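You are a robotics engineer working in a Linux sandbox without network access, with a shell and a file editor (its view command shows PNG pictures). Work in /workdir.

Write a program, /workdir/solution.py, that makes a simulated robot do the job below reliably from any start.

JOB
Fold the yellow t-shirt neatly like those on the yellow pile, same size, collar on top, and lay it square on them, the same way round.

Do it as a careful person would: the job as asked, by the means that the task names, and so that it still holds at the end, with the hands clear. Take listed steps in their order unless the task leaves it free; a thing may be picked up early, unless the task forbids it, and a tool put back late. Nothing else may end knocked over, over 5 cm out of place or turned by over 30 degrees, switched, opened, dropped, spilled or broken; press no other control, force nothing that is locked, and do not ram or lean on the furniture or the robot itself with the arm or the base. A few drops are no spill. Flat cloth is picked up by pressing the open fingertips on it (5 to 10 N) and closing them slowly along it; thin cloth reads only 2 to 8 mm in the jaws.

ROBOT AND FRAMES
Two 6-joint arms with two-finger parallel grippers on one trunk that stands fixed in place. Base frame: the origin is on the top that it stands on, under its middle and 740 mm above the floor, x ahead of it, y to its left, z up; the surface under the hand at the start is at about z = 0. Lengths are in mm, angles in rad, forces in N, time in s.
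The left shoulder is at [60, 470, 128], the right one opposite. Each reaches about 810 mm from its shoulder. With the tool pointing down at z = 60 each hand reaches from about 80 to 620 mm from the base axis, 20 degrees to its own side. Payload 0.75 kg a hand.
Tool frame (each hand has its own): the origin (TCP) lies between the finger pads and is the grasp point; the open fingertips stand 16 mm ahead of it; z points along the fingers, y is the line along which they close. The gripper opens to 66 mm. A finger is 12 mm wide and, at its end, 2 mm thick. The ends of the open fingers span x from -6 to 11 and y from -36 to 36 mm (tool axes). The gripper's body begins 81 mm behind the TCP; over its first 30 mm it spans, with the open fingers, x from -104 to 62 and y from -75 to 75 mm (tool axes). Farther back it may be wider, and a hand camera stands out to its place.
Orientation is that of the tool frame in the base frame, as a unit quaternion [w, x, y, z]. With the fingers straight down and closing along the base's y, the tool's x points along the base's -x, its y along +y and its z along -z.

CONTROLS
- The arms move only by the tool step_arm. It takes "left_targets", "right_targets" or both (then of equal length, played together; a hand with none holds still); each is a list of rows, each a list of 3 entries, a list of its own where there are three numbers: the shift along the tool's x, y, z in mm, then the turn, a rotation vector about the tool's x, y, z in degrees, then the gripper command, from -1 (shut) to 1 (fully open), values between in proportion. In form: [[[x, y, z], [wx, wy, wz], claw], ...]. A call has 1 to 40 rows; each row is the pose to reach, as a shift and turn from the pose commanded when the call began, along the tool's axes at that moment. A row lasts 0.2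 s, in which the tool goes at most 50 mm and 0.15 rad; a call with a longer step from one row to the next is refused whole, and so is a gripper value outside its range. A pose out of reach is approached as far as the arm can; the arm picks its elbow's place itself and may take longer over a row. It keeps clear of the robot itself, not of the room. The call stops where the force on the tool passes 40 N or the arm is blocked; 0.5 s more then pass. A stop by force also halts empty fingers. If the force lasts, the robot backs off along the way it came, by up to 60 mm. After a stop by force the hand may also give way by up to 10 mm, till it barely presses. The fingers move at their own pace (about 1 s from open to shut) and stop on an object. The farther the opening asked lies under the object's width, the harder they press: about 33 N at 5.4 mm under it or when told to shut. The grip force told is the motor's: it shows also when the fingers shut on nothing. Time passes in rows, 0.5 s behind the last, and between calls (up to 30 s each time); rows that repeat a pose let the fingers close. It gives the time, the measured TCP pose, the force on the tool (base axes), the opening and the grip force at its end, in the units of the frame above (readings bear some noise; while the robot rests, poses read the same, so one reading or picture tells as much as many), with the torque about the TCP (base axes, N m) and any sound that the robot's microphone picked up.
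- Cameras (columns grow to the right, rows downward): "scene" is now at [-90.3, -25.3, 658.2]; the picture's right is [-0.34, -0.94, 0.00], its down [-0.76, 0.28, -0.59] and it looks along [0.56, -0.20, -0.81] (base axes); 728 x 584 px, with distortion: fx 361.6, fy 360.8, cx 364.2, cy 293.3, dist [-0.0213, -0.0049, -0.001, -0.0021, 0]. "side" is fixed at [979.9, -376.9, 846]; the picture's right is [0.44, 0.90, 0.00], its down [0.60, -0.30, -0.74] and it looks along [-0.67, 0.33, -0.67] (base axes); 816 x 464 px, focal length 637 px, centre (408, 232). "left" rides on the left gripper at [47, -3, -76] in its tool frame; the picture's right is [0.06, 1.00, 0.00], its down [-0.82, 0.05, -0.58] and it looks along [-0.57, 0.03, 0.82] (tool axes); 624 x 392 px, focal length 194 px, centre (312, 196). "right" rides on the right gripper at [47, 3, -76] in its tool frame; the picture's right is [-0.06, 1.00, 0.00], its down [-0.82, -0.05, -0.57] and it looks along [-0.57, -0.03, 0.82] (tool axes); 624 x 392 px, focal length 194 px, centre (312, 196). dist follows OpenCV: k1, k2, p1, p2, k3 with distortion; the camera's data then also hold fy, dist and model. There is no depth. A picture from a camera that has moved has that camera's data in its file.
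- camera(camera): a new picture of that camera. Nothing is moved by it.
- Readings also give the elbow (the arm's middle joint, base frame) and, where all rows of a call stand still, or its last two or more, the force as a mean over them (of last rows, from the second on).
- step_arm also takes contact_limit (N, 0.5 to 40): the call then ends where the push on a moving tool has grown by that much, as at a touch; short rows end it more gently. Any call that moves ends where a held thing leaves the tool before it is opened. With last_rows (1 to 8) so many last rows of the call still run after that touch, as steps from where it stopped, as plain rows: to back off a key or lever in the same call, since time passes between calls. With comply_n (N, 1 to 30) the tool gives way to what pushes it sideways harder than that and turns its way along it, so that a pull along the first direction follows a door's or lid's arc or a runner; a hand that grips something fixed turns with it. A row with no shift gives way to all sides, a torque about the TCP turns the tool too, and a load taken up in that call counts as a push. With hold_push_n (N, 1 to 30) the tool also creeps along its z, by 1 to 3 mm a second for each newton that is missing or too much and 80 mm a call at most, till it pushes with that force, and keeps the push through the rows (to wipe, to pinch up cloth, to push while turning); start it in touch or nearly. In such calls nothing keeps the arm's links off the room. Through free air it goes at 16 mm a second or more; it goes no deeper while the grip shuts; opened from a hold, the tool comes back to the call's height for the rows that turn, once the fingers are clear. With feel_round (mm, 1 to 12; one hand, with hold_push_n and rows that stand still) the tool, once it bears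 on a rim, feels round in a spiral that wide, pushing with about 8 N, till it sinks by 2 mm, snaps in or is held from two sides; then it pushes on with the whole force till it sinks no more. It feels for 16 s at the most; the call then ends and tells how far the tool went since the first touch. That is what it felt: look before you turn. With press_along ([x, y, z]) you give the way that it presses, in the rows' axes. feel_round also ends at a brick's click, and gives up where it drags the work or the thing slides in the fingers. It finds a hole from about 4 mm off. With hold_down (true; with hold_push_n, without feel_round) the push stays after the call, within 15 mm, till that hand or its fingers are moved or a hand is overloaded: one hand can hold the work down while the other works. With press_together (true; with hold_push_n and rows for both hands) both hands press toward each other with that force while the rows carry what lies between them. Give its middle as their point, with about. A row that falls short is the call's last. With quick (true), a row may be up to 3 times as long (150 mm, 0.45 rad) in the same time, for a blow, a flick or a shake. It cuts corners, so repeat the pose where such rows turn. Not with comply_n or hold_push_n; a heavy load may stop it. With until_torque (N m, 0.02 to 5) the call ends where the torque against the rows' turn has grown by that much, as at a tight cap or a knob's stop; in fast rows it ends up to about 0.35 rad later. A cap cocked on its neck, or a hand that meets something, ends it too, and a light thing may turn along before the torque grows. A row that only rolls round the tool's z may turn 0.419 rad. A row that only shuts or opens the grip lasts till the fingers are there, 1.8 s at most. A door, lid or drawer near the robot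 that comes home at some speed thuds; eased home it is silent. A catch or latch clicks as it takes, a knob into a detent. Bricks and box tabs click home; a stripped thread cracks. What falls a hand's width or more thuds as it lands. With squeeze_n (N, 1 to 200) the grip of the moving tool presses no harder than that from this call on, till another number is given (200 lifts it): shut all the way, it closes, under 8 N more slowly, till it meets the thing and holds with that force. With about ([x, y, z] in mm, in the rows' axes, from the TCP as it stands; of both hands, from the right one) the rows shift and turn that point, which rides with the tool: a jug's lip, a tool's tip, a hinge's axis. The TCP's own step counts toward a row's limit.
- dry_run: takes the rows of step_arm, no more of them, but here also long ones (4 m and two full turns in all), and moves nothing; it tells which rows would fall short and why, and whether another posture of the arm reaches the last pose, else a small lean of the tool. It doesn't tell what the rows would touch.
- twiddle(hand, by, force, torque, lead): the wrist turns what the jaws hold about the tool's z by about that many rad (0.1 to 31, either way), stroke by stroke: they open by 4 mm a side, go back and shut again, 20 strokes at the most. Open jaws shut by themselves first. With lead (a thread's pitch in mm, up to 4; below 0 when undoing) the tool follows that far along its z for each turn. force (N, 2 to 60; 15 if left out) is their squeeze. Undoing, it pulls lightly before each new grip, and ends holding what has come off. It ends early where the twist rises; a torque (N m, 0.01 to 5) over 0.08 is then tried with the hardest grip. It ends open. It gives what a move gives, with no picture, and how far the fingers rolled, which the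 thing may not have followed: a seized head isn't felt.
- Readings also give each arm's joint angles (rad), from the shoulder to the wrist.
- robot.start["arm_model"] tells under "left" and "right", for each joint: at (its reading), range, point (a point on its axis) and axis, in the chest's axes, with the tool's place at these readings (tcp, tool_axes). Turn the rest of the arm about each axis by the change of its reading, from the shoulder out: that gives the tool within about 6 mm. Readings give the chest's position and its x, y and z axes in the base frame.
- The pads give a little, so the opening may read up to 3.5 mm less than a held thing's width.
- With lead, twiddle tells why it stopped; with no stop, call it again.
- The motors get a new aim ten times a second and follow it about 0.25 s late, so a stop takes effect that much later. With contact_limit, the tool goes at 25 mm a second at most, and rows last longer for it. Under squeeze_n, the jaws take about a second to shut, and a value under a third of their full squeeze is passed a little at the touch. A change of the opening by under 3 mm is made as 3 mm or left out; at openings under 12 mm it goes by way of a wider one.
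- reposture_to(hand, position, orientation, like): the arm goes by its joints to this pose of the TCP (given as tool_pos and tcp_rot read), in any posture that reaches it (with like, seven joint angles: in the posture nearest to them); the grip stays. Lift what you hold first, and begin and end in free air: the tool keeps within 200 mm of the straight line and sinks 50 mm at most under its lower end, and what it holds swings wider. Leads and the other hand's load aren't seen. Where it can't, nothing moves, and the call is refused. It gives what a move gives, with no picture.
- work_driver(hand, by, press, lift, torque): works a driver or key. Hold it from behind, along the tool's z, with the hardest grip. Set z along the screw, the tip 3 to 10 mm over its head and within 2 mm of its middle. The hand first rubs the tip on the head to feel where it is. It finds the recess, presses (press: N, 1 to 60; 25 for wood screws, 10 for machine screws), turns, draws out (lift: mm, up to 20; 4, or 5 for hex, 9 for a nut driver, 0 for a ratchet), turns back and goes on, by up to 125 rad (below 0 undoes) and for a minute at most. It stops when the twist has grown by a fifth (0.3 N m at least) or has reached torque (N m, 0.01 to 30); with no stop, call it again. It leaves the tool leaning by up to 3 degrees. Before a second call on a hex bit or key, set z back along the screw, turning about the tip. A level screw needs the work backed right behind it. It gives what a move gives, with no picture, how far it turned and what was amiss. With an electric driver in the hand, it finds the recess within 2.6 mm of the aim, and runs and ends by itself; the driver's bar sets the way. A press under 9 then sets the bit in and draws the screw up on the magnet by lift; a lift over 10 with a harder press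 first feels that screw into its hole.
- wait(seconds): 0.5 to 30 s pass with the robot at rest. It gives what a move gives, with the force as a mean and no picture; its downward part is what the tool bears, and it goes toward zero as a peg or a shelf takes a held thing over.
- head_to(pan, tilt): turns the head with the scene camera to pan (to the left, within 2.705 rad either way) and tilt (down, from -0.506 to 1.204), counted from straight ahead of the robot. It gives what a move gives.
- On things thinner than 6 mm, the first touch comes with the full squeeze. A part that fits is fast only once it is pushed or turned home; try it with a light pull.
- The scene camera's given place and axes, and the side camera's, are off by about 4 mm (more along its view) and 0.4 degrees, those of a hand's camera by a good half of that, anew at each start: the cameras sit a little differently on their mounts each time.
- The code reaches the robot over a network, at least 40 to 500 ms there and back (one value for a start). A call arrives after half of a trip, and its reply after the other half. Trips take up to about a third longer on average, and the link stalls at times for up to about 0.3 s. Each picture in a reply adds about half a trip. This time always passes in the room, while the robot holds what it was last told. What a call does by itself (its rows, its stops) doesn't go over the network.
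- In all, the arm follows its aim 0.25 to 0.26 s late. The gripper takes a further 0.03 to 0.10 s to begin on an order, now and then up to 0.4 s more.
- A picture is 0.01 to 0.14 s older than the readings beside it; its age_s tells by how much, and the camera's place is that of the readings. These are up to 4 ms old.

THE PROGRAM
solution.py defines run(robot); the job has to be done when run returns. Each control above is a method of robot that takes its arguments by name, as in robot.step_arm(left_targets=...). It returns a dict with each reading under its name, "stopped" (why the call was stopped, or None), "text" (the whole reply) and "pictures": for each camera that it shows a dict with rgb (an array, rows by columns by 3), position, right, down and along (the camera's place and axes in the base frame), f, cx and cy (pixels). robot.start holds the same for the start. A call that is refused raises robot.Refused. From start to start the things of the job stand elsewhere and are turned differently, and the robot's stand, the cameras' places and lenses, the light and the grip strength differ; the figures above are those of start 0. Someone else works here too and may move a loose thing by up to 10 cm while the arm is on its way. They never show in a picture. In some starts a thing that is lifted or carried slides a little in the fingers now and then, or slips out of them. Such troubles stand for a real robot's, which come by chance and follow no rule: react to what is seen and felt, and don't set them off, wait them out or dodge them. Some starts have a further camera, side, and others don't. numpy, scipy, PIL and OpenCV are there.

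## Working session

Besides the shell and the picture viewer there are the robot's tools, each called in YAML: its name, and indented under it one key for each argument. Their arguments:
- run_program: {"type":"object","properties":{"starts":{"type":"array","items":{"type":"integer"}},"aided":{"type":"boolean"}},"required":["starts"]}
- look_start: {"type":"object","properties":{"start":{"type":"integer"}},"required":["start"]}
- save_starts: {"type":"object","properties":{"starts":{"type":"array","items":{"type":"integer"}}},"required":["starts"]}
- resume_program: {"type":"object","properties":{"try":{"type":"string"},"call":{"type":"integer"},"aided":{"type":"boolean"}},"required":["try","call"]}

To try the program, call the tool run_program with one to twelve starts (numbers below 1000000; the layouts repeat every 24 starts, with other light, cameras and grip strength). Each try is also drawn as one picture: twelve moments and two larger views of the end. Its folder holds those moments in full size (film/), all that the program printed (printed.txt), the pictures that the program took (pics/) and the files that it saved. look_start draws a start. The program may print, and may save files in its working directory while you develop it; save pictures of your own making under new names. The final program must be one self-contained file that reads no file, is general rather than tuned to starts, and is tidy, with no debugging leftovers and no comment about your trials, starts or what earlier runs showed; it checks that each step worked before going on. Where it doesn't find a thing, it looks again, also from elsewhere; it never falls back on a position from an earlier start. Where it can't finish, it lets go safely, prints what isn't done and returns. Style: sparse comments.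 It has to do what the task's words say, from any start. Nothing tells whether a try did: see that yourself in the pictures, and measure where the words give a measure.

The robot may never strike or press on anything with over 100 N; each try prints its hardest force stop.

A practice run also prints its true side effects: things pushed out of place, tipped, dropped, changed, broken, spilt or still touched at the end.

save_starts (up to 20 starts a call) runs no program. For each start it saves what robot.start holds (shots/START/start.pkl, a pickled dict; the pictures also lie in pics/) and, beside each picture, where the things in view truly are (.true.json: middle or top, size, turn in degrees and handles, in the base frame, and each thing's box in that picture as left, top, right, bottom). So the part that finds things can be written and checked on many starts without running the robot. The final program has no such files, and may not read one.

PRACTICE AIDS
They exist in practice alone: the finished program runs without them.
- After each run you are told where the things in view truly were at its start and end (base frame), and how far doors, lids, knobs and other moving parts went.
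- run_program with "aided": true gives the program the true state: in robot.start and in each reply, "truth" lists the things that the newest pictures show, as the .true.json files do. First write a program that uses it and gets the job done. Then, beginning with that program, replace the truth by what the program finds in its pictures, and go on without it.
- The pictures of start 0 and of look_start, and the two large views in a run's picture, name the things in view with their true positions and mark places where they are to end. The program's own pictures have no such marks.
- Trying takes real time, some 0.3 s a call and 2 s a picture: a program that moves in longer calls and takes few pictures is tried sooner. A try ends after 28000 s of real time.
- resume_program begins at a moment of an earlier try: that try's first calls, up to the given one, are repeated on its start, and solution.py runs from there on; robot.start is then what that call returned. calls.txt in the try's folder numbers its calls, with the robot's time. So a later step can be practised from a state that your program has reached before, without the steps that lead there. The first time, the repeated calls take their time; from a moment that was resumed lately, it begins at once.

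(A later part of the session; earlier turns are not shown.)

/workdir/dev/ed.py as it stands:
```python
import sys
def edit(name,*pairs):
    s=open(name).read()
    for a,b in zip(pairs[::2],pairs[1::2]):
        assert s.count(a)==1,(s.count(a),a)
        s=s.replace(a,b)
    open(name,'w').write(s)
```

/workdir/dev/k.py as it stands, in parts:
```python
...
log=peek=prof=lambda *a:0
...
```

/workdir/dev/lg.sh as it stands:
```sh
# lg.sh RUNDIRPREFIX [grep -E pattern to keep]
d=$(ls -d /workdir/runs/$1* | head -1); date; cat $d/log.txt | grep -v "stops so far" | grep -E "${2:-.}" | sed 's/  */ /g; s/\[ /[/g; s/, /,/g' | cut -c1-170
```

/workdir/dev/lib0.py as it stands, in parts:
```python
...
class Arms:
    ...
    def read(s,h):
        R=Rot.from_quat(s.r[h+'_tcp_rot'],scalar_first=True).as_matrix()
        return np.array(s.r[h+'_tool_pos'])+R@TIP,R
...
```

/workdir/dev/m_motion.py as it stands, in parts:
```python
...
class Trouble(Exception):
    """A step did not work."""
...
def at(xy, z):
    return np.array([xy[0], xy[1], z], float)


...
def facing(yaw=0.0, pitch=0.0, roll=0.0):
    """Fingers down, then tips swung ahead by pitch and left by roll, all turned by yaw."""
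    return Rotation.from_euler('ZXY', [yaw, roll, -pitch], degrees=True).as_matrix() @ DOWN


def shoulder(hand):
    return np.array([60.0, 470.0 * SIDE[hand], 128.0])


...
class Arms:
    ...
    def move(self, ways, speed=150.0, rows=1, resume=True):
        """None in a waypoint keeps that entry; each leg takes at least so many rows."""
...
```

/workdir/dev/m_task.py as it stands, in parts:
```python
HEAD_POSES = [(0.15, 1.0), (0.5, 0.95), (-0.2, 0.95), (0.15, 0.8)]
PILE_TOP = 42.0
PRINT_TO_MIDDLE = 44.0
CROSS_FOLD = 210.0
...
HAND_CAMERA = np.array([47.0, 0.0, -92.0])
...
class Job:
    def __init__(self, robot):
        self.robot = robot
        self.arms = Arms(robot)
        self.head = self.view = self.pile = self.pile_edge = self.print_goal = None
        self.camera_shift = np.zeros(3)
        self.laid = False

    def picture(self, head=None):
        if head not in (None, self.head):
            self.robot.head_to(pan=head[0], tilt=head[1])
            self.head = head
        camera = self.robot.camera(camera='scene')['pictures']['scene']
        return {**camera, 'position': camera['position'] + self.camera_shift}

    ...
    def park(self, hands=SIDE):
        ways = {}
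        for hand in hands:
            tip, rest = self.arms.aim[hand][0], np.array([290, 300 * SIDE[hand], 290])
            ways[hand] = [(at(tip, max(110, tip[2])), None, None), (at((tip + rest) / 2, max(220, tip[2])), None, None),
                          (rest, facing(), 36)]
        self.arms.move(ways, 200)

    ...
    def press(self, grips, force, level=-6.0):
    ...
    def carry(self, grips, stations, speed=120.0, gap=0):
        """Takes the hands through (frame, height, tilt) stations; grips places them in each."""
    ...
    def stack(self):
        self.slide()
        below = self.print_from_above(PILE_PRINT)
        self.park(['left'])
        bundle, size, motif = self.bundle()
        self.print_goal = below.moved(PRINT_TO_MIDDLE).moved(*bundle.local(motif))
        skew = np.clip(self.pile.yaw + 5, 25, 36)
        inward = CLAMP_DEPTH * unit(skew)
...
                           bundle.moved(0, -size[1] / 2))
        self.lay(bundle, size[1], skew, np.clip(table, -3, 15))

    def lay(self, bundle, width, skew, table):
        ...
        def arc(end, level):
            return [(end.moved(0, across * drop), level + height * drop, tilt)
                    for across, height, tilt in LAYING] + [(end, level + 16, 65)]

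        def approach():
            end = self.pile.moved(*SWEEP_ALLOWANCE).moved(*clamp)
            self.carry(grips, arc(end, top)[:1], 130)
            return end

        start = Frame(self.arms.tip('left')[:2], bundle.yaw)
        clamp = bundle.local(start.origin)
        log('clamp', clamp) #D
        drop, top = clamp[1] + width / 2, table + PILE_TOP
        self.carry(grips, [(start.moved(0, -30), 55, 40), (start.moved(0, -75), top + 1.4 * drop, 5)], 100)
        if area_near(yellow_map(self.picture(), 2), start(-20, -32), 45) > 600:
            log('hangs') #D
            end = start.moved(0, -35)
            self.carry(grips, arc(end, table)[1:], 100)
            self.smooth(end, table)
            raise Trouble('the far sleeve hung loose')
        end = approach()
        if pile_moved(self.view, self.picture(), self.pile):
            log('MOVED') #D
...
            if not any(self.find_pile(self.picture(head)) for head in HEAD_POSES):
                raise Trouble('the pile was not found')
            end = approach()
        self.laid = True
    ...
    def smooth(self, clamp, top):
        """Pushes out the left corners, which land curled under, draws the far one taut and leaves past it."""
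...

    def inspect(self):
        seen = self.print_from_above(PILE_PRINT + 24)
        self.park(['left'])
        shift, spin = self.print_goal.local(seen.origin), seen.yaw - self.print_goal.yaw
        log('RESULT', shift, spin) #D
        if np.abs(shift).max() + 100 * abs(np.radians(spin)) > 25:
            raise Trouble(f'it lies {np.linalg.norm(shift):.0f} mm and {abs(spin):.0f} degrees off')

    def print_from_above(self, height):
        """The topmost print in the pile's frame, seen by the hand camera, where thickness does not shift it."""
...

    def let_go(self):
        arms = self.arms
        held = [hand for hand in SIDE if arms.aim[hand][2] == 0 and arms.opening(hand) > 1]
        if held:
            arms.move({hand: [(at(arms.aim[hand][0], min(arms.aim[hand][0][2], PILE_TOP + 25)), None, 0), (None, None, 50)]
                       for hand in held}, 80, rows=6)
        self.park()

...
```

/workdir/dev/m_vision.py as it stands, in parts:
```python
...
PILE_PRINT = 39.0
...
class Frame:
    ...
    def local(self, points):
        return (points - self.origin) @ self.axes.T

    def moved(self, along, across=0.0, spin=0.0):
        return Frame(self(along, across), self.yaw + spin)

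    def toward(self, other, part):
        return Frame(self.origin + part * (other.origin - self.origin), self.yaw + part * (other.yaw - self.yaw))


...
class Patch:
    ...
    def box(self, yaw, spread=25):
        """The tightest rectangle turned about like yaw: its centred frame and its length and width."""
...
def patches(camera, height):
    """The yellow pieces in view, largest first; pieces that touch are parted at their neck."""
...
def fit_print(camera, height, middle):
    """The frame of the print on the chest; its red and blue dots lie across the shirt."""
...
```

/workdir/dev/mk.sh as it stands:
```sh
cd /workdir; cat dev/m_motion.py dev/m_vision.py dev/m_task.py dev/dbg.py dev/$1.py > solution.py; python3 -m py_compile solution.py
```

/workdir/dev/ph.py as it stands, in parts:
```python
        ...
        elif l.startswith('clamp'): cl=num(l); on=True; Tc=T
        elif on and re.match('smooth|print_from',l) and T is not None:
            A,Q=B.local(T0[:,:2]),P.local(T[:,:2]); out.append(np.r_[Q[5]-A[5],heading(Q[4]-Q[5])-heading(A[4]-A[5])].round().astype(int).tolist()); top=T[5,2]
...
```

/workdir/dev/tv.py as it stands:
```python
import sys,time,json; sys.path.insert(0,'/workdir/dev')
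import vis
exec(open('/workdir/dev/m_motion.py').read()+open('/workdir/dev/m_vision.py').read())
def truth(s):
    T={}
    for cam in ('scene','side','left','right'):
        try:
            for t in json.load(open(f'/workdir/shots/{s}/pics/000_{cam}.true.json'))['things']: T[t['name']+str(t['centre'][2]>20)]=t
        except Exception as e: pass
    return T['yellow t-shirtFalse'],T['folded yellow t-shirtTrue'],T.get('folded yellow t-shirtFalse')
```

```bash
cd /workdir/dev; python3 - <<'E'
from ed import edit
s=open('m_task.py').read()
i=s.index("    def inspect("); j=s.index("    def let_go(")
s=s[:i]+'''    def square(self):
        """Measures how the shirt lies on the pile and, if need be, eases it over with a light press."""
        for last in (False, False, True):
            patch, motif = self.from_above(PILE_TOP + 13)
            goal = self.place().moved(*self.view_error)
            outline, size = patch.box(goal.yaw)
            shirt = motif.moved(*-self.print_offset).toward(outline, 0.5)
            shift, spin = goal.origin - shirt.origin, goal.yaw - shirt.yaw
            error = np.abs(goal.local(shirt.origin)).max() + 100 * abs(np.radians(spin))
            corner = min(patch.edge - shoulder('left')[:2], key=np.linalg.norm)
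            touches = np.linalg.norm(corner) < BASE_RADIUS + 4
            log('RESULT', goal.local(shirt.origin), round(-spin, 1), round(error), size, round(np.linalg.norm(corner))) #D
            if last or (error < 8 and not touches):
                break
            if touches:
                away = corner / np.linalg.norm(corner)
                shift += away * max(0, 8 - shift @ away)
            spot, rot = self.pile(-10), facing(self.pile.yaw)
            self.arms.move({'left': [(at(spot, PILE_TOP + 50), rot, 62)]})
            self.press({'left': (spot, rot)}, 6, PILE_TOP + 11)
            level = self.arms.aim['left'][0][2]
            self.arms.move({'left': [(at(spot + 1.4 * shift, level), facing(self.pile.yaw + spin), None)]}, 30, rows=4)
            self.park(['left'])
        self.park(['left'])
        if error > 25 or (size > PILE_SIZE + 25).any():
            raise Trouble(f'the shirt covers {size[0]:.0f} by {size[1]:.0f} mm and lies up to {error:.0f} mm off')

    def place(self):
        """Where the shirt is to lie: on the pile, with its corner clear of the left arm's base."""
        base = self.pile.local(shoulder('left')[:2])
        away = np.clip(base, 6 - PILE_SIZE / 2, PILE_SIZE / 2 - 6) - base
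        gap = np.linalg.norm(away)
        return self.pile.moved(*away / gap * np.clip(BASE_RADIUS + 12 - gap, 0, 9))

    def from_above(self, height):
        """The pile's outline and topmost print from the hand camera, where thickness does not shift them."""
        rot = facing(self.pile.yaw, -14)
        for eye in (360, 320):
            tip = at(self.pile(-30), eye) - rot @ HAND_CAMERA
            self.arms.move({'left': [(tip + [20, 20, 40], rot, 66), (tip, rot, 66)]})
            camera = self.arms.picture('left')
            for patch in patches(camera, height):
                if patch.motif is not None and np.linalg.norm(patch.motif - self.pile.origin) < 130:
                    return patch, fit_print(camera, height, patch.motif)
        raise Trouble('no print shows on the pile')

'''+s[j:]
open('m_task.py','w').write(s)
edit('m_task.py',"""        below = self.print_from_above(PILE_PRINT)
        self.park(['left'])
        bundle, size, motif = self.bundle()
        self.print_goal = below.moved(PRINT_TO_MIDDLE).moved(*bundle.local(motif))
""","""        seen = self.from_above(PILE_PRINT)[1].moved(PRINT_TO_MIDDLE)
        self.park(['left'])
        bundle, size, motif = self.bundle()
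        self.view_error = (*self.pile.local(seen.origin), seen.yaw - self.pile.yaw)
        self.print_offset = bundle.local(motif)
        log('above', np.array(self.view_error)) #D
        if np.linalg.norm(seen.origin - self.pile.origin) > 25:
            raise Trouble('the pile was moved')
""",
"end = self.pile.moved(*SWEEP_ALLOWANCE)","end = self.place().moved(*SWEEP_ALLOWANCE)",
"self.pile_edge = self.print_goal = None","self.pile_edge = self.view_error = self.print_offset = None",
"PILE_TOP = 42.0\n","BASE_RADIUS = 110.0\nPILE_SIZE = np.array([229.0, 189.0])\nPILE_TOP = 42.0\n",
"""            self.carry(grips, arc(end, table)[1:], 100)
            self.smooth(end, table)
""","""            self.carry(grips, arc(end, table + 4)[1:], 100)
            self.smooth(end, table + 10)
""")
E
sed -i 's/smooth|print_from/smooth|from_above/; s/startswith(.print.)/startswith("from_above")/' ph.py; python3 k.py 0 | paste -s; bash mk.sh full; grep -h "^above" ../runs/04[23]*/log.txt | awk 'NR%2' | cut -c6-22 | paste -s;  bash lg.sh 045_start7 "^(lay|smooth)" | head -8
```

```text
start 0
 [-46.1  -5.9] 0.	 [-40.2  -1.4] -0	 [-44.3   4.7] -0	 [-41.   -0.5] -0	 [-43.8   1. ] -0	 [-47.   -3.4] 0.	 [-42.7  -5.6] 0.	 [-41.7  -5.7] 0.	 [-41.5  -0.5] 0.	 [-43.9   0.1] -0	 [-41.4  -4.2] 0.	 [-37.1  -0.1] 0.	 [-46.7  -5.9] 0.	 [-40.4  -1.2] 0.	 [-44.3   4.9] -0	 [-40.8   0.4] -0	 [-44.4   1.3] -0	 [-42.2  -0.8] 0.	 [-47.   -3.8] 0.	 [-41.2  -5.6] 0.	 [-41.7  -1.3] 0.	 [-43.8  -0.3] -0	 [-41.4  -3.7] 0.	 [-39.   -1.9] -0
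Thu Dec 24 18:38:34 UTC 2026
lay t156.8 w98 | l [321 -129 215] e[3 -1 -12] F[14 -20 2] op 7.6 12 
lay t162.9 w177 | l [309 -91 17] e[8 -2 21] F[2 4 22] op 7.6 12 
smooth t164.5 w194 | l [309 -91 32] e[3 1 2] F[0 1 -1] op 44.3 0 
smooth t166.0 w205 | l [293 -67 32] e[3 -1 1] F[10 -16 -3] op 44.3 0 
smooth t167.4 w216 | l [249 -69 32] e[6 0 1] F[12 -10 -2] op 44.3 0 
smooth t168.8 w227 | l [297 -55 32] e[-3 -2 1] F[-13 11 10] op 44.3 0 
smooth t170.7 w241 | l [366 -42 32] e[-4 -3 1] F[-16 11 10] op 44.3 0 Traceback (most recent call last):
  File "/workdir/dev/k.py", line 17, in <module>
    J.bundle=lambda *y:(L.pop(0),np.array([215,180]),np.zeros(2)); J.find_pile=lambda c:0; patches=lambda *a:[type('Q',(),dict(motif=J.pile.origin))]; fit_print=lambda *a:J.pile; J.stack()
                                                                                                                                                                                   ~~~~~~~^^
  File "<string>", line 678, in stack
Trouble: the pile was moved
```

```bash
cd /workdir/dev; cat m_task.py
```

```text
HEAD_POSES = [(0.15, 1.0), (0.5, 0.95), (-0.2, 0.95), (0.15, 0.8)]
BASE_RADIUS = 110.0
PILE_SIZE = np.array([229.0, 189.0])
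PILE_TOP = 42.0
PRINT_TO_MIDDLE = 44.0
CROSS_FOLD = 210.0
FOLD_LINES = {1: 91.0, -1: -91.0}
BENCH_YAW = 70.0
PINCH_GAP = 54.0
THICKNESS = 24.0
CLAMP_DEPTH = 80.0
HAND_CAMERA = np.array([47.0, 0.0, -92.0])

# Hand poses over the flat shirt: along, across, height, yaw, pitch, roll.
SIGHTINGS = [(210, 122, 150, -90, 10, 0), (110, 45, 120, -15, -15, -50), (170, 90, 160, 75, -20, 0)]
# Paths of a side fold: how far the fold line is taken outward, its height, and the hands' tilt.
FIRST_SIDE = [(-75, 135, 5), (-140, 168, 10), (-100, 135, 15), (-55, 100, 20), (-15, 55, 20), (35, 12, 20)]
SECOND_SIDE = [(-90, 137, 5), (-182, 160, 15), (-168, 134, 25), (-130, 100, 30), (-77, 56, 32), (-22, 18, 32)]
# The arc onto the pile: offset and height as shares of the hanging width, and the hand's tilt.
LAYING = [(-1.18, 1.4, 0), (-1.02, 0.94, -5), (-0.57, 0.61, -5), (-0.11, 0.28, 0)]
# The hand's way out from under the laid shirt: along, across, height, least skew, opening.
SWEEP = [(0, 0, 31, 25, 44), (-8, 28, 31, 25, 44), (-50, 39, 31, 25, 44), (0, 38, 31, 25, 44), (70, 30, 31, 25, 44),
         (70, 30, 16, 25, 0), (70, 50, 16, 19, 0), (70, 50, 31, 19, 44), (105, 118, 31, 25, 44)]
# Shift and turn against the drag of that sweep.
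SWEEP_ALLOWANCE = (-6.0, -2.0, 3.0)


class Job:
    def __init__(self, robot):
        self.robot = robot
        self.arms = Arms(robot)
        self.head = self.view = self.pile = self.pile_edge = self.view_error = self.print_offset = None
        self.camera_shift = np.zeros(3)
        self.laid = False

    def picture(self, head=None):
        if head not in (None, self.head):
            self.robot.head_to(pan=head[0], tilt=head[1])
            self.head = head
        camera = self.robot.camera(camera='scene')['pictures']['scene']
        return {**camera, 'position': camera['position'] + self.camera_shift}

    def find_pile(self, camera):
        for patch in patches(camera, PILE_PRINT):
            if patch.motif is None or not 26000 < patch.area < 56000:
                continue
            if self.pile is None or np.linalg.norm(patch.middle - self.pile.origin) < 140:
                self.pile = fit_print(camera, PILE_PRINT, patch.motif).moved(PRINT_TO_MIDDLE)
                self.pile_edge = patch.points[:, 1].min()
                log('pile', self.pile, patch.box(self.pile.yaw), self.pile_edge) #D
                return True
        return False

    def look(self, height, thickness):
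        """Finds the pile anew and gives the shirt, whose edges lie at height and whose print at thickness."""
        for head in HEAD_POSES:
            self.view = self.picture(head)
            if not self.find_pile(self.view):
                continue
            for patch in patches(self.view, height):
                if np.linalg.norm(patch.middle - self.pile.origin) > 130 and patch.motif is not None:
                    eye = self.view['position']
                    patch.motif += (eye[:2] - patch.motif) * (thickness - height) / (eye[2] - height)
                    return patch
        raise Trouble('the shirt or the pile was not found')

    def park(self, hands=SIDE):
        ways = {}
        for hand in hands:
            tip, rest = self.arms.aim[hand][0], np.array([290, 300 * SIDE[hand], 290])
            ways[hand] = [(at(tip, max(110, tip[2])), None, None), (at((tip + rest) / 2, max(220, tip[2])), None, None),
                          (rest, facing(), 36)]
        self.arms.move(ways, 200)

    def hover(self, grips, gap, height=22):
        """Brings the hands just over their spots and makes sure that the cloth is still there."""
        self.arms.move({hand: [(at(spot, height + 65), rot, gap), (at(spot, height), rot, gap)]
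                        for hand, (spot, rot) in grips.items()}, 180)
        if cloth_moved(self.view, self.picture(), np.mean([spot for spot, _ in grips.values()], axis=0)):
            raise Trouble('the cloth was moved')

    def press(self, grips, force, level=-6.0):
        arms = self.arms
        rest = {hand: arms.push(hand) for hand in grips}
        depth = dict.fromkeys(grips, level)
        todo = list(grips)
        while todo:
            arms.move({hand: [(at(grips[hand][0], depth[hand]), None, None)] for hand in todo}, 50)
            lack = {hand: force + rest[hand] - arms.push(hand) for hand in grips}
            todo = [hand for hand in grips if lack[hand] > 2 and depth[hand] > level - 16]
            for hand in todo:
                depth[hand] -= float(np.clip(1.3 * lack[hand], 3, 10))

    def pinch(self, grips, force, thickness):
        arms = self.arms
        self.hover(grips, PINCH_GAP)
        self.press(grips, force)
        arms.move({hand: [(None, None, 0)] for hand in grips}, rows=2)
        arms.move({hand: [(at(spot, 40), None, 0)] for hand, (spot, _) in grips.items()}, 120)
        if min(map(arms.opening, grips)) < thickness:
            arms.move({hand: [(at(spot, -4), None, 0), (None, None, PINCH_GAP + 8)]
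                       for hand, (spot, _) in grips.items()}, rows=6)
            raise Trouble('the fingers missed some of the cloth')

    def carry(self, grips, stations, speed=120.0, gap=0):
        """Takes the hands through (frame, height, tilt) stations; grips places them in each."""
        ways = {}
        for frame, height, tilt in stations:
            for hand, (spot, rot) in grips(frame, tilt).items():
                ways.setdefault(hand, []).append((at(spot, height), rot, gap))
        self.arms.move(ways, speed)
        if min(map(self.arms.opening, ways)) < 1:
            raise Trouble('the cloth slipped from the fingers')

    def flat_shirt(self):
        patch = self.look(3, 3)
        shirt, match = fit_shirt(patch)
        log('shirt', shirt, match) #D
        if match < 0.6:
            raise Trouble('the shirt does not lie spread out')
        return shirt, patch

    def calibrate(self):
        """Looks at the flat shirt with both hands, to make the arms and the scene camera agree."""
        self.park()
        shirt, patch = self.flat_shirt()
        distance = edge_distance(patch.cells & yellow_map(self.view, 3))
        sightings = []
        for along, across, height, yaw, pitch, roll in SIGHTINGS:
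            self.arms.move({hand: [(at(shirt(along, across * side), height),
                                    facing(shirt.yaw + yaw * side, pitch, roll * side), PINCH_GAP)]
                            for hand, side in SIDE.items()})
            for hand in SIDE:
                seen = locate_hand(self.arms.picture(hand), *self.arms.pose(hand), distance)
                if seen:
                    sightings.append((hand, self.arms.reading(hand), seen))
        self.park()
        if cloth_moved(self.view, self.picture(), patch.middle):
            raise Trouble('the shirt was moved')
        offsets, scene_error = fit_offsets(sightings)
        log('seen', len(sightings), offsets, scene_error) #D
        self.camera_shift -= scene_error
        for hand in SIDE:
            self.arms.correct(hand, offsets[hand])

    def fold_hem(self):
        """Lifts the shirt by its cross fold, turns it and lays it down with the hem half underneath."""
        def grips(frame, tilt=0.0):
            swing = turn(at(frame.axes[1], 0), -tilt)
            return {hand: (frame(0, 122 * side), swing @ facing(frame.yaw - 90 * side, 10))
                    for hand, side in SIDE.items()}

        line = self.flat_shirt()[0].moved(CROSS_FOLD)
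        bench = Frame((295, np.clip(self.pile_edge - 285, -200, -70)), BENCH_YAW)
        top = bench.moved(245)
        self.pinch(grips(line), 11, 1.2)
        self.carry(grips, [(Frame((line.origin + top.origin) / 2, line.yaw), 235, 10)])
        self.carry(grips, [(line.toward(top, 0.7), 240, 15), (top, 225, 20)], 150)
        self.carry(grips, [(bench.moved(215), 180, 20), (bench.moved(160), 150, 20), (bench.moved(90), 85, 20)])
        self.carry(grips, [(bench.moved(25), 12, 20)])
        self.carry(grips, [(bench.moved(25), 12, 20)], gap=30)
        self.carry(grips, [(bench, 32, 20), (bench.moved(15), 80, 10)], gap=30)
        self.park()
        _, low, high = self.measure(0)
        if high[0] - low[0] > 265:
            raise Trouble('the hem did not go under')

    def measure(self, sides_folded):
        """The frame at the middle of the cross fold, and the cloth's extent in it."""
        patch = self.look(10, 10 + 9 * sides_folded)
        fold = fit_folded(patch, BENCH_YAW)
        log('fold', fold, fold.local(patch.motif), prof(fold, patch, (15, 80, 170))) #D
        return fold, *np.percentile(fold.local(patch.points), [0.5, 99.5], axis=0)

    def fold_side(self, side, points):
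        """Lifts one side by its fold line and lays it down with the flap and sleeve underneath."""
        def grips(frame, tilt=0.0):
            return {'left': (frame(164), facing(frame.yaw, -18, -side * tilt)),
                    'right': (frame(28), facing(frame.yaw, 22, -side * tilt))}

        def path(*points):
            return [(line.moved(0, side * out), height, tilt) for out, height, tilt in points]

        line = self.measure(side < 0)[0].moved(0, FOLD_LINES[side])
        self.pinch(grips(line), 13, 4.0)
        self.carry(grips, path(*points[:2]))
        for point in points[2:]:
            self.carry(grips, path(point), 100)
        end, low, tilt = points[-1]
        self.carry(grips, path((end, low + 2, tilt)), gap=28)
        self.carry(grips, path((end + 30, low + 22, 20), (end + 30, 80, 10)), gap=28)
        self.park()
        _, low, high = self.measure(1 + (side < 0))
        if max(side * low[1], side * high[1]) > side * FOLD_LINES[side] + 32:
            raise Trouble('a side did not go under')

    def bundle(self):
        patch = self.look(14, THICKNESS)
        box, size = patch.box(fit_print(self.view, THICKNESS, patch.motif).yaw)
        log('bundle', box, size, box.local(patch.motif), prof(box, patch, (-90, 0, 80))) #D
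        return box, size, patch.motif

    def slide(self):
        """Slides and turns the folded shirt to where the left hand has room at its left edge."""
        for _ in range(4):
            bundle = self.bundle()[0]
            goal = Frame((315, np.clip(self.pile_edge - 270, -190, -20)), 15)
            if np.linalg.norm(bundle.origin - goal.origin) < 30 and abs(bundle.yaw - goal.yaw) < 10:
                return
            grips = {'right': (bundle.origin, facing(bundle.yaw))}
            self.hover(grips, 62, 35)
            self.press(grips, 9, -1.0)
            level = self.arms.aim['right'][0][2]
            self.arms.move({'right': [(at(goal.origin, level), facing(goal.yaw), None)]}, rows=14)
            self.park(['right'])
        raise Trouble('the shirt did not slide along')

    def scoop(self, way, far_edge):
        """Slips one finger under the shirt and shuts; way stands at the clamp and heads out through the edge."""
        def lower_finger(out, height):
            return at(way(out), height) + 34 * up, rot, 66

        def glide(out, height):
            arms.move({'left': [lower_finger(out, height)]}, 35)
            return (arms.tip('left') - 34 * up)[2]

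        arms = self.arms
        rot = facing(way.yaw - 90, 0, -60)
        up = rot[:, 1] * np.sign(rot[2, 1])
        hold = {'right': (far_edge(0, 30), facing(far_edge.yaw + 90, 25))}
        arms.move({'left': [lower_finger(CLAMP_DEPTH + 25, 110), lower_finger(CLAMP_DEPTH + 22, 14)]}, 180)
        self.hover(hold, 62, 35)
        self.press(hold, 4, 2.0)
        rest = arms.push('left')
        for level in range(-3, -24, -4):
            table = glide(CLAMP_DEPTH + 22, level)
            if table > level + 7 or arms.push('left') > rest + 9:
                break
        log('table', table) #D

        # The fingertip has to stay on the table until it is under the edge, but jams if it bears hard.
        level = table - 4
        for out in range(14, -20, -8):
            try:
                lift = glide(CLAMP_DEPTH + out, level) - table
                level += 2 if arms.force('left') > 24 else -np.clip(lift - 0.3, 0, 3)
            except Trouble:
                level += 3
        glide(-4, level + 2)
        arms.move({'left': [(at(way.origin, table + 13), rot, 0)]}, 50, rows=6)
        self.park(['right'])
        if arms.opening('left') < 4.5:
            arms.move({'left': [lower_finger(0, table - 2), lower_finger(CLAMP_DEPTH + 25, table - 2)]}, 60, rows=6)
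            raise Trouble('the fingers missed the folded shirt')
        return table

    def stack(self):
        self.slide()
        seen = self.from_above(PILE_PRINT)[1].moved(PRINT_TO_MIDDLE)
        self.park(['left'])
        bundle, size, motif = self.bundle()
        self.view_error = (*self.pile.local(seen.origin), seen.yaw - self.pile.yaw)
        self.print_offset = bundle.local(motif)
        log('above', np.array(self.view_error)) #D
        if np.linalg.norm(seen.origin - self.pile.origin) > 25:
            raise Trouble('the pile was moved')
        skew = np.clip(self.pile.yaw + 5, 25, 36)
        inward = CLAMP_DEPTH * unit(skew)
        table = self.scoop(bundle.moved(14 - inward[1] / 2, size[1] / 2 - inward[0], 90 - skew),
                           bundle.moved(0, -size[1] / 2))
        self.lay(bundle, size[1], skew, np.clip(table, -3, 15))

    def lay(self, bundle, width, skew, table):
        """Hangs the shirt from its left side and lays it across the pile, right edge first."""
        def grips(frame, tilt):
            return {'left': (frame.origin, facing(frame.yaw, -skew, -tilt))}

        def arc(end, level):
            return [(end.moved(0, across * drop), level + height * drop, tilt)
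                    for across, height, tilt in LAYING] + [(end, level + 16, 65)]

        def approach():
            end = self.place().moved(*SWEEP_ALLOWANCE).moved(*clamp)
            self.carry(grips, arc(end, top)[:1], 130)
            return end

        start = Frame(self.arms.tip('left')[:2], bundle.yaw)
        clamp = bundle.local(start.origin)
        log('clamp', clamp) #D
        drop, top = clamp[1] + width / 2, table + PILE_TOP
        self.carry(grips, [(start.moved(0, -30), 55, 40), (start.moved(0, -75), top + 1.4 * drop, 5)], 100)
        if area_near(yellow_map(self.picture(), 2), start(-20, -32), 45) > 600:
            log('hangs') #D
            end = start.moved(0, -35)
            self.carry(grips, arc(end, table + 4)[1:], 100)
            self.smooth(end, table + 10)
            raise Trouble('the far sleeve hung loose')
        end = approach()
        if pile_moved(self.view, self.picture(), self.pile):
            log('MOVED') #D
            self.carry(grips, [(Frame((330, self.pile.origin[1] - 320), start.yaw), top + 1.4 * drop, 0)], 130)
            if not any(self.find_pile(self.picture(head)) for head in HEAD_POSES):
                raise Trouble('the pile was not found')
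            end = approach()
        self.laid = True
        self.carry(grips, arc(end, top)[1:], 100)
        self.smooth(end, top)

    def smooth(self, clamp, top):
        """Pushes out the left corners, which land curled under, draws the far one taut and leaves past it."""
        def swing(spot, skew):
            base = shoulder('left')[:2] - spot
            past_base = (heading(base) - np.degrees(np.arcsin(min(1, 185 / np.linalg.norm(base)))) + 90) % 360 - 90
            return max(0, clamp.yaw + 90 - skew - past_base)

        for along, across, height, skew, gap in SWEEP:
            while along < 0 and swing(clamp(along, across), skew) > 25:
                along += 4
            spot = clamp(along, across)
            rot = facing(clamp.yaw - swing(spot, skew), -skew, -63)
            with contextlib.suppress(Trouble):
                self.arms.move({'left': [(at(spot, top + height), rot, gap)]}, 70, rows=4)
        self.arms.move({'left': [(at(clamp(100, 110), 170), facing(clamp.yaw, -15, -35), None)]})

    def square(self):
        """Measures how the shirt lies on the pile and, if need be, eases it over with a light press."""
        for last in (False, False, True):
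            patch, motif = self.from_above(PILE_TOP + 13)
            goal = self.place().moved(*self.view_error)
            outline, size = patch.box(goal.yaw)
            shirt = motif.moved(*-self.print_offset).toward(outline, 0.5)
            shift, spin = goal.origin - shirt.origin, goal.yaw - shirt.yaw
            error = np.abs(goal.local(shirt.origin)).max() + 100 * abs(np.radians(spin))
            corner = min(patch.edge - shoulder('left')[:2], key=np.linalg.norm)
            touches = np.linalg.norm(corner) < BASE_RADIUS + 4
            log('RESULT', goal.local(shirt.origin), round(-spin, 1), round(error), size, round(np.linalg.norm(corner))) #D
            if last or (error < 8 and not touches):
                break
            if touches:
                away = corner / np.linalg.norm(corner)
                shift += away * max(0, 8 - shift @ away)
            spot, rot = self.pile(-10), facing(self.pile.yaw)
            self.arms.move({'left': [(at(spot, PILE_TOP + 50), rot, 62)]})
            self.press({'left': (spot, rot)}, 6, PILE_TOP + 11)
            level = self.arms.aim['left'][0][2]
            self.arms.move({'left': [(at(spot + 1.4 * shift, level), facing(self.pile.yaw + spin), None)]}, 30, rows=4)
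            self.park(['left'])
        self.park(['left'])
        if error > 25 or (size > PILE_SIZE + 25).any():
            raise Trouble(f'the shirt covers {size[0]:.0f} by {size[1]:.0f} mm and lies up to {error:.0f} mm off')

    def place(self):
        """Where the shirt is to lie: on the pile, with its corner clear of the left arm's base."""
        base = self.pile.local(shoulder('left')[:2])
        away = np.clip(base, 6 - PILE_SIZE / 2, PILE_SIZE / 2 - 6) - base
        gap = np.linalg.norm(away)
        return self.pile.moved(*away / gap * np.clip(BASE_RADIUS + 12 - gap, 0, 9))

    def from_above(self, height):
        """The pile's outline and topmost print from the hand camera, where thickness does not shift them."""
        rot = facing(self.pile.yaw, -14)
        for eye in (360, 320):
            tip = at(self.pile(-30), eye) - rot @ HAND_CAMERA
            self.arms.move({'left': [(tip + [20, 20, 40], rot, 66), (tip, rot, 66)]})
            camera = self.arms.picture('left')
            for patch in patches(camera, height):
                if patch.motif is not None and np.linalg.norm(patch.motif - self.pile.origin) < 130:
                    return patch, fit_print(camera, height, patch.motif)
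        raise Trouble('no print shows on the pile')

    def let_go(self):
        arms = self.arms
        held = [hand for hand in SIDE if arms.aim[hand][2] == 0 and arms.opening(hand) > 1]
        if held:
            arms.move({hand: [(at(arms.aim[hand][0], min(arms.aim[hand][0][2], PILE_TOP + 25)), None, 0), (None, None, 50)]
                       for hand in held}, 80, rows=6)
        self.park()

    def attempt(self, step, tries):
        for left in reversed(range(tries)):
            try:
                return step()
            except Trouble:
                with contextlib.suppress(Trouble):
                    self.let_go()
                if not left or self.laid:
                    raise

    def work(self):
        steps = [('finding the shirt', self.calibrate, 3),
                 ('folding the hem under', self.fold_hem, 3),
                 ('folding the left side', lambda: self.fold_side(1, FIRST_SIDE), 3),
                 ('folding the right side', lambda: self.fold_side(-1, SECOND_SIDE), 3),
                 ('laying the shirt on the pile', self.stack, 3),
                 ('squaring the shirt with the pile', self.inspect, 1)]
        for index, (_, step, tries) in enumerate(steps):
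            try:
                self.attempt(step, tries)
            except Trouble as trouble:
                print(f'Stopped: {trouble}. Not done: {", ".join(name for name, _, _ in steps[index:])}.')
                return
        print('The shirt lies folded on the pile.')


def run(robot):
    Job(robot).work()
```

```bash
cd /workdir/dev; cat m_motion.py; cat mk.sh; cat full.py; cat dbg.py; cat k.py
```

```text
import contextlib
import re

import cv2
import numpy as np
from scipy import ndimage, optimize
from scipy.spatial.transform import Rotation

SIDE = {'left': 1, 'right': -1}
DOWN = np.diag([-1.0, 1.0, -1.0])
TIP = 16.0
UPPER_ARM, FOREARM, HAND = 305.94, 300.0, 216.0
REACH, WRIST_BEND = 570.0, 119.0


class Trouble(Exception):
    """A step did not work."""


def unit(degrees):
    return np.array([np.cos(np.radians(degrees)), np.sin(np.radians(degrees))])


def heading(vector):
    return float(np.degrees(np.arctan2(vector[1], vector[0])))


def at(xy, z):
    return np.array([xy[0], xy[1], z], float)


def turn(axis, degrees):
    return Rotation.from_rotvec(np.asarray(axis) / np.linalg.norm(axis) * degrees, degrees=True).as_matrix()


def facing(yaw=0.0, pitch=0.0, roll=0.0):
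    """Fingers down, then tips swung ahead by pitch and left by roll, all turned by yaw."""
    return Rotation.from_euler('ZXY', [yaw, roll, -pitch], degrees=True).as_matrix() @ DOWN


def shoulder(hand):
    return np.array([60.0, 470.0 * SIDE[hand], 128.0])


def wrist(hand, tip, rot):
    return tip - HAND * rot[:, 2] - shoulder(hand)


def arm_angles(arm):
    """Waist, shoulder and elbow angles for a wrist at this offset from the shoulder."""
    elbow = np.arccos(np.clip((arm @ arm - UPPER_ARM ** 2 - FOREARM ** 2) / (2 * UPPER_ARM * FOREARM), -1, 1))
    inner = np.arctan2(FOREARM * np.sin(elbow), UPPER_ARM + FOREARM * np.cos(elbow))
    return np.array([np.arctan2(arm[1], arm[0]), np.arctan2(np.hypot(*arm[:2]), arm[2]) - inner, elbow])


def forearm(angles):
    upper = Rotation.from_euler('ZY', angles[:2]).as_matrix()
    lower = Rotation.from_euler('ZY', [angles[0], angles[1] + angles[2]]).as_matrix()
    return UPPER_ARM * upper[:, 2] + FOREARM * lower[:, 2], lower


def bent(hand, tip, rot, degrees):
    """The pose after the six joints have turned further by so much."""
    angles = arm_angles(wrist(hand, tip, rot))
    angles = np.r_[angles, Rotation.from_matrix(forearm(angles)[1].T @ rot).as_euler('ZYZ')] + np.radians(degrees)
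    arm, lower = forearm(angles[:3])
    rot = lower @ Rotation.from_euler('ZYZ', angles[3:]).as_matrix()
    return shoulder(hand) + arm + HAND * rot[:, 2], rot


def leaned(hand, tip, rot):
    """The orientation nearest to rot in which arm and wrist reach tip."""
    for _ in range(60):
        arm = wrist(hand, tip, rot)
        along = forearm(arm_angles(arm))[1][:, 2]
        over = np.linalg.norm(arm) - REACH
        if over > 0:
            rot = turn(np.cross(rot[:, 2], arm), min(1.2, 0.3 * over + 0.03)) @ rot
        elif along @ rot[:, 2] < np.cos(np.radians(WRIST_BEND)):
            rot = turn(np.cross(rot[:, 2], along), 0.5) @ rot
        else:
            break
    return rot


class Arms:
    """Moves the fingertips through base-frame waypoints (tip, orientation, opening)."""

    def __init__(self, robot):
        self.robot = robot
        self.reply = robot.start
        self.aim, self.sent, self.sense = {}, {}, {}
        self.offsets = {hand: np.zeros(6) for hand in SIDE}
        for hand in SIDE:
            self.adopt(hand, self.opening(hand))

    def adopt(self, hand, opening):
        self.sent[hand] = self.reading(hand)
        self.aim[hand] = (*self.pose(hand), opening)
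        self.sense[hand] = np.zeros(3)

    def correct(self, hand, offsets):
        self.aim[hand] = (*bent(hand, *self.aim[hand][:2], offsets - self.offsets[hand]), self.aim[hand][2])
        self.offsets[hand] = offsets

    def reading(self, hand):
        rot = Rotation.from_quat(np.roll(self.reply[hand + '_tcp_rot'], -1)).as_matrix()
        return np.array(self.reply[hand + '_tool_pos']) + TIP * rot[:, 2], rot

    def pose(self, hand):
        return bent(hand, *self.reading(hand), self.offsets[hand])

    def tip(self, hand):
        return self.pose(hand)[0]

    def push(self, hand):
        return self.reply[hand + '_contact_force'][2]

    def force(self, hand):
        return np.linalg.norm(self.reply[hand + '_contact_force'])

    def opening(self, hand):
        return self.reply[hand + '_opening']

    def picture(self, hand):
        camera = self.robot.camera(camera=hand)['pictures'][hand]
        (read_tip, read_rot), (tip, rot) = self.reading(hand), self.pose(hand)
        change = rot @ read_rot.T
        return {**camera, 'position': tip + change @ (camera['position'] - read_tip),
                **{axis: change @ camera[axis] for axis in ('right', 'down', 'along')}}

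    def lead(self, hand, tip, rot):
        """The pose to command so that the soft joints, which trail their motion, come to this one."""
        arm = wrist(hand, tip, rot)
        angles = arm_angles(arm)
        change = angles - arm_angles(wrist(hand, *self.aim[hand][:2]))
        sense = self.sense[hand] = np.clip(self.sense[hand] + np.clip(change / 0.012, -1, 1), -1, 1)
        load = (np.hypot(*arm[:2]) / 550) ** 2
        ahead = sense * [0.2, 0.45 + 0.7 * load, 0.45] - [0, 0.15 + 0.7 * load, 0]
        return bent(hand, tip, rot, np.r_[ahead, 0, 0, 0] - self.offsets[hand])

    def sample(self, ways, speed, rows):
        path, legs = {hand: [] for hand in ways}, []
        here = {hand: self.aim[hand] for hand in ways}
        for leg, points in enumerate(zip(*ways.values())):
            there = {hand: [old if new is None else new for old, new in zip(here[hand], point)]
                     for hand, point in zip(ways, points)}
            spin = {hand: Rotation.from_matrix(here[hand][1].T @ there[hand][1]).as_rotvec() for hand in ways}
            count = max(rows, *(int(np.ceil(max(np.linalg.norm(there[hand][0] - here[hand][0]) / (0.2 * speed),
                                                np.linalg.norm(spin[hand]) / 0.125))) for hand in ways))
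            for hand in ways:
                (tip0, rot0, gap0), (tip1, _, gap1) = here[hand], there[hand]
                for part in np.arange(1, count + 1) / count:
                    tip = tip0 + part * (tip1 - tip0)
                    rot = rot0 @ Rotation.from_rotvec(part * spin[hand]).as_matrix()
                    path[hand].append((tip, leaned(hand, tip, rot), gap0 + part * (gap1 - gap0)))
            here = there
            legs += [leg] * count
        return path, legs

    def move(self, ways, speed=150.0, rows=1, resume=True):
        """None in a waypoint keeps that entry; each leg takes at least so many rows."""
        path, legs = self.sample(ways, speed, rows)
        for first in range(0, len(legs), 40):
            why = self.play({hand: [self.row(hand, aim, start) for aim in path[hand][first:first + 40]]
                             for hand, start in list(self.sent.items()) if hand in ways})
            if not why:
                continue
            for hand in SIDE if self.reply['stopped'] else ways:
                self.adopt(hand, self.aim[hand][2])
            # Joint friction reads as force, so a stop in free air gets one slower try.
            row = re.search(r'row (\d+).*force', why)
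            if not (resume and row and all(self.tip(hand)[2] > 45 for hand in ways)):
                raise Trouble(f'a move ended early ({why})')
            leg = legs[min(first + int(row[1]), len(legs)) - 1]
            return self.move({hand: way[leg:] for hand, way in ways.items()}, speed / 3, rows, False)

    def row(self, hand, aim, start):
        tip0, rot0 = start
        tip, rot = self.sent[hand] = self.lead(hand, *aim[:2])
        self.aim[hand] = aim
        return [(rot0.T @ (tip - tip0 - TIP * (rot - rot0)[:, 2])).tolist(),
                Rotation.from_matrix(rot0.T @ rot).as_rotvec(degrees=True).tolist(),
                float(np.clip(aim[2] / 33 - 1, -1, 1))]

    def play(self, targets):
        """Runs the rows and tells why they ended early, if they did."""
        steps = np.concatenate([np.diff([[[0] * 3] * 2] + [row[:2] for row in rows], axis=0)
                                for rows in targets.values()])
        options = {'quick': True} if (np.linalg.norm(steps, axis=2) > [49.5, 8.5]).any() else {}
        try:
            self.reply = self.robot.step_arm(**{hand + '_targets': rows for hand, rows in targets.items()}, **options)
        except self.robot.Refused as refusal:
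            return str(refusal)
        return self.reply['stopped'] or next((key for key in self.reply if 'out of reach' in key), None)
cd /workdir; cat dev/m_motion.py dev/m_vision.py dev/m_task.py dev/dbg.py dev/$1.py > solution.py; python3 -m py_compile solution.py
def run(robot):
    J=Job(robot); CAMS.update(lay=['side','scene']); J.work()
    try: final(J); survey(J,J.pile,75,'end')
    except Exception as e: log('nofinal',e)


import time, json, sys
T0=time.time(); LOG=open('log.txt','w'); HOV=open('hover.txt','w'); CAMS={}
np.set_printoptions(precision=1,suppress=True)
def log(*a): print(*a,file=LOG,flush=True)
Frame.__repr__=lambda s:f'<{s.origin} {s.yaw:.1f}>'
_play=Arms.play
def play(s,hands):
    f=sys._getframe(2)
    while f.f_code.co_name in ('carry','move'): f=f.f_back
    tag=f.f_code.co_name
    try: why=_play(s,hands)
    finally:
        r=s.reply
        log(f"{tag} t{r['t']:.1f} w{time.time()-T0:.0f}",*[f"| {h[0]} {s.aim[h][0].round().astype(int)} e{(s.tip(h)-s.aim[h][0]).round().astype(int)} F{np.round(r[h+'_contact_force']).astype(int)} op {r[h+'_opening']} {r[h+'_gripper_force']:.0f}" for h in hands],r['stopped'] or '')
        extra=[l for l in r['text'].split('\n') if not l.startswith(('t:','left_','right_','chest','head','truth')) and 'allow a turn' not in l]
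        if extra: log('   ',extra)
        for t in r.get('truth',[]):
            if t['name']=='yellow t-shirt':
                q=np.array(t['own_corners']+[t['neck'],[*t['centre'][:2],t['top_z']]]).astype(int)
                if np.abs(q-getattr(s,'lastq',0)).max()>2: log('      T',q.tolist(),t['centre'][2]); s.lastq=q
    for c in CAMS.get(tag,()):
        try: s.robot.camera(camera=c)
        except s.robot.Refused: pass
    if why: log('WHY',why)
    return why
Arms.play=play
_picture=Job.picture
def picture(s,*a,**k):
    c=_picture(s,*a,**k); s.n=getattr(s,'n',0)+1
    import pickle; pickle.dump((sys._getframe(1).f_code.co_name,c,{h:s.arms.pose(h)+(s.arms.opening(h),) for h in SIDE}),open(f'view{s.n:02d}.pkl','wb'))
    return c
Job.picture=picture
def resumed(robot,cal=None):
    if 'left_tool_pos' not in robot.start: robot.start=robot.wait(seconds=0.5)
    J=Job(robot); A=J.arms
    if cal: J.camera_shift[:2]=-np.array(cal[2]); A.correct('left',np.array(cal[0])); A.correct('right',np.array(cal[1]))
    for h,k in SIDE.items():
        p=np.array([290,300.*k,290])
        if np.linalg.norm(A.tip(h)-p)<25:
            A.aim[h]=(p,facing(),A.aim[h][2]); A.sense[h]=np.array([0,0,-1.]); A.sent[h]=A.lead(h,p,facing())
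    return J
_ti=Trouble.__init__
def ti(s,*a): log('TROUBLE',*a); _ti(s,*a)
Trouble.__init__=ti
def prof(s,p,us):
    L=s.local(p.points); return [(u,int(L[abs(L[:,0]-u)<8,1].min(initial=0)),int(L[abs(L[:,0]-u)<8,1].max(initial=0))) for u in us],'u',[(v,int(L[abs(L[:,1]-v)<8,0].min(initial=999)),int(L[abs(L[:,1]-v)<8,0].max(initial=0))) for v in (-70,0,70)]
def side(robot):
    try: robot.camera(camera='side')
    except robot.Refused: pass
def final(J):
    c=J.picture(); side(J.robot); p=min(patches(c,PILE_TOP+18),key=lambda p:np.linalg.norm(p.middle-J.pile.origin)); b,sz=p.box(J.pile.yaw)
    log('FINAL',J.pile.local(b.origin),b.yaw-J.pile.yaw,sz,None if p.motif is None else J.pile.local(p.motif),prof(J.pile,p,(-90,0,80)))
def survey(J,F,z,name,low=True):
    import pickle
    A=J.arms; V=[]
    for du,dv in ((0,0),(-10,-45),(40,0),(-10,45)):
        rot=facing(F.yaw,-25); tip=at(F(du-15,dv),z+200)-rot@HAND_CAMERA
        A.move({'left':([(tip+[0,0,50],rot,66)] if not V else [])+[(tip,rot,66)]}); V.append(A.picture('left'))
    pickle.dump((F.origin,F.yaw,z,V),open(f'sv_{name}.pkl','wb'))

def assume(J,hand,prev,last):
    A=J.arms; A.aim[hand]=prev
    for aim in A.sample({hand:[last]},100,1)[0][hand]: A.row(hand,aim,A.sent[hand])

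def peek(J):
    c=J.picture(); side(J.robot)
    for p in patches(c,63):
        if p.motif is not None and np.linalg.norm(p.motif-J.pile.origin)<130:
            f=fit_print(c,63,p.motif); log('peek',J.pile.local(f.origin),round(f.yaw-J.pile.yaw,1))
exec(open('fake.py').read())
import tv
log=peek=prof=lambda *a:0
area_near=pile_moved=cloth_moved=lambda *a:False
find_fingertip=lambda *a:None
class P: middle=np.zeros(2)
PILES=[(350,330,3),(249,242,14),(215,247,23),(213,255,-8),(283,255,-9),(222,267,26),(248,255,-19),(244,300,-11),(331,404,26),(344,579,2),(374,592,4),(326,432,8)]
for n in map(int,sys.argv[2:] or range(12)):
    print('start',n)
    R=Fake(n); J=Job(R); J.park(); x,y,a=PILES[n]; J.pile=Frame((x,y),a); J.pile_edge=min(J.pile(u,-98)[1] for u in (-105,95))
    c=np.array(tv.truth(n)[0]['own_corners'])[:,:2]; sh=Frame((c[0]+c[1])/2,heading(c[0]-c[1])-90)
    fit_shirt=lambda *a:(sh,1); J.look=lambda *h:P; J.view=J.picture(); P.cells=yellow_map(J.view,3); locate_hand=lambda *a:None; J.calibrate()
    bench=Frame((295,np.clip(J.pile_edge-285,-200,-70)),70).moved(9,5)
    J.measure=lambda a:(bench,[0,-90],[220,90]); J.fold_hem(); J.fold_side(1,FIRST_SIDE)
    bench=bench.moved(0,52); J.fold_side(-1,SECOND_SIDE)
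    L=[bench.moved(105,0)]+[Frame((310,np.clip(J.pile_edge-270,-190,-20)),15)]*9
    J.bundle=lambda *y:(L.pop(0),np.array([215,180]),np.zeros(2)); J.find_pile=lambda c:0; patches=lambda *a:[type('Q',(),dict(motif=J.pile.origin))]; fit_print=lambda *a:J.pile; J.stack()
    R.report(int(sys.argv[1]))
```

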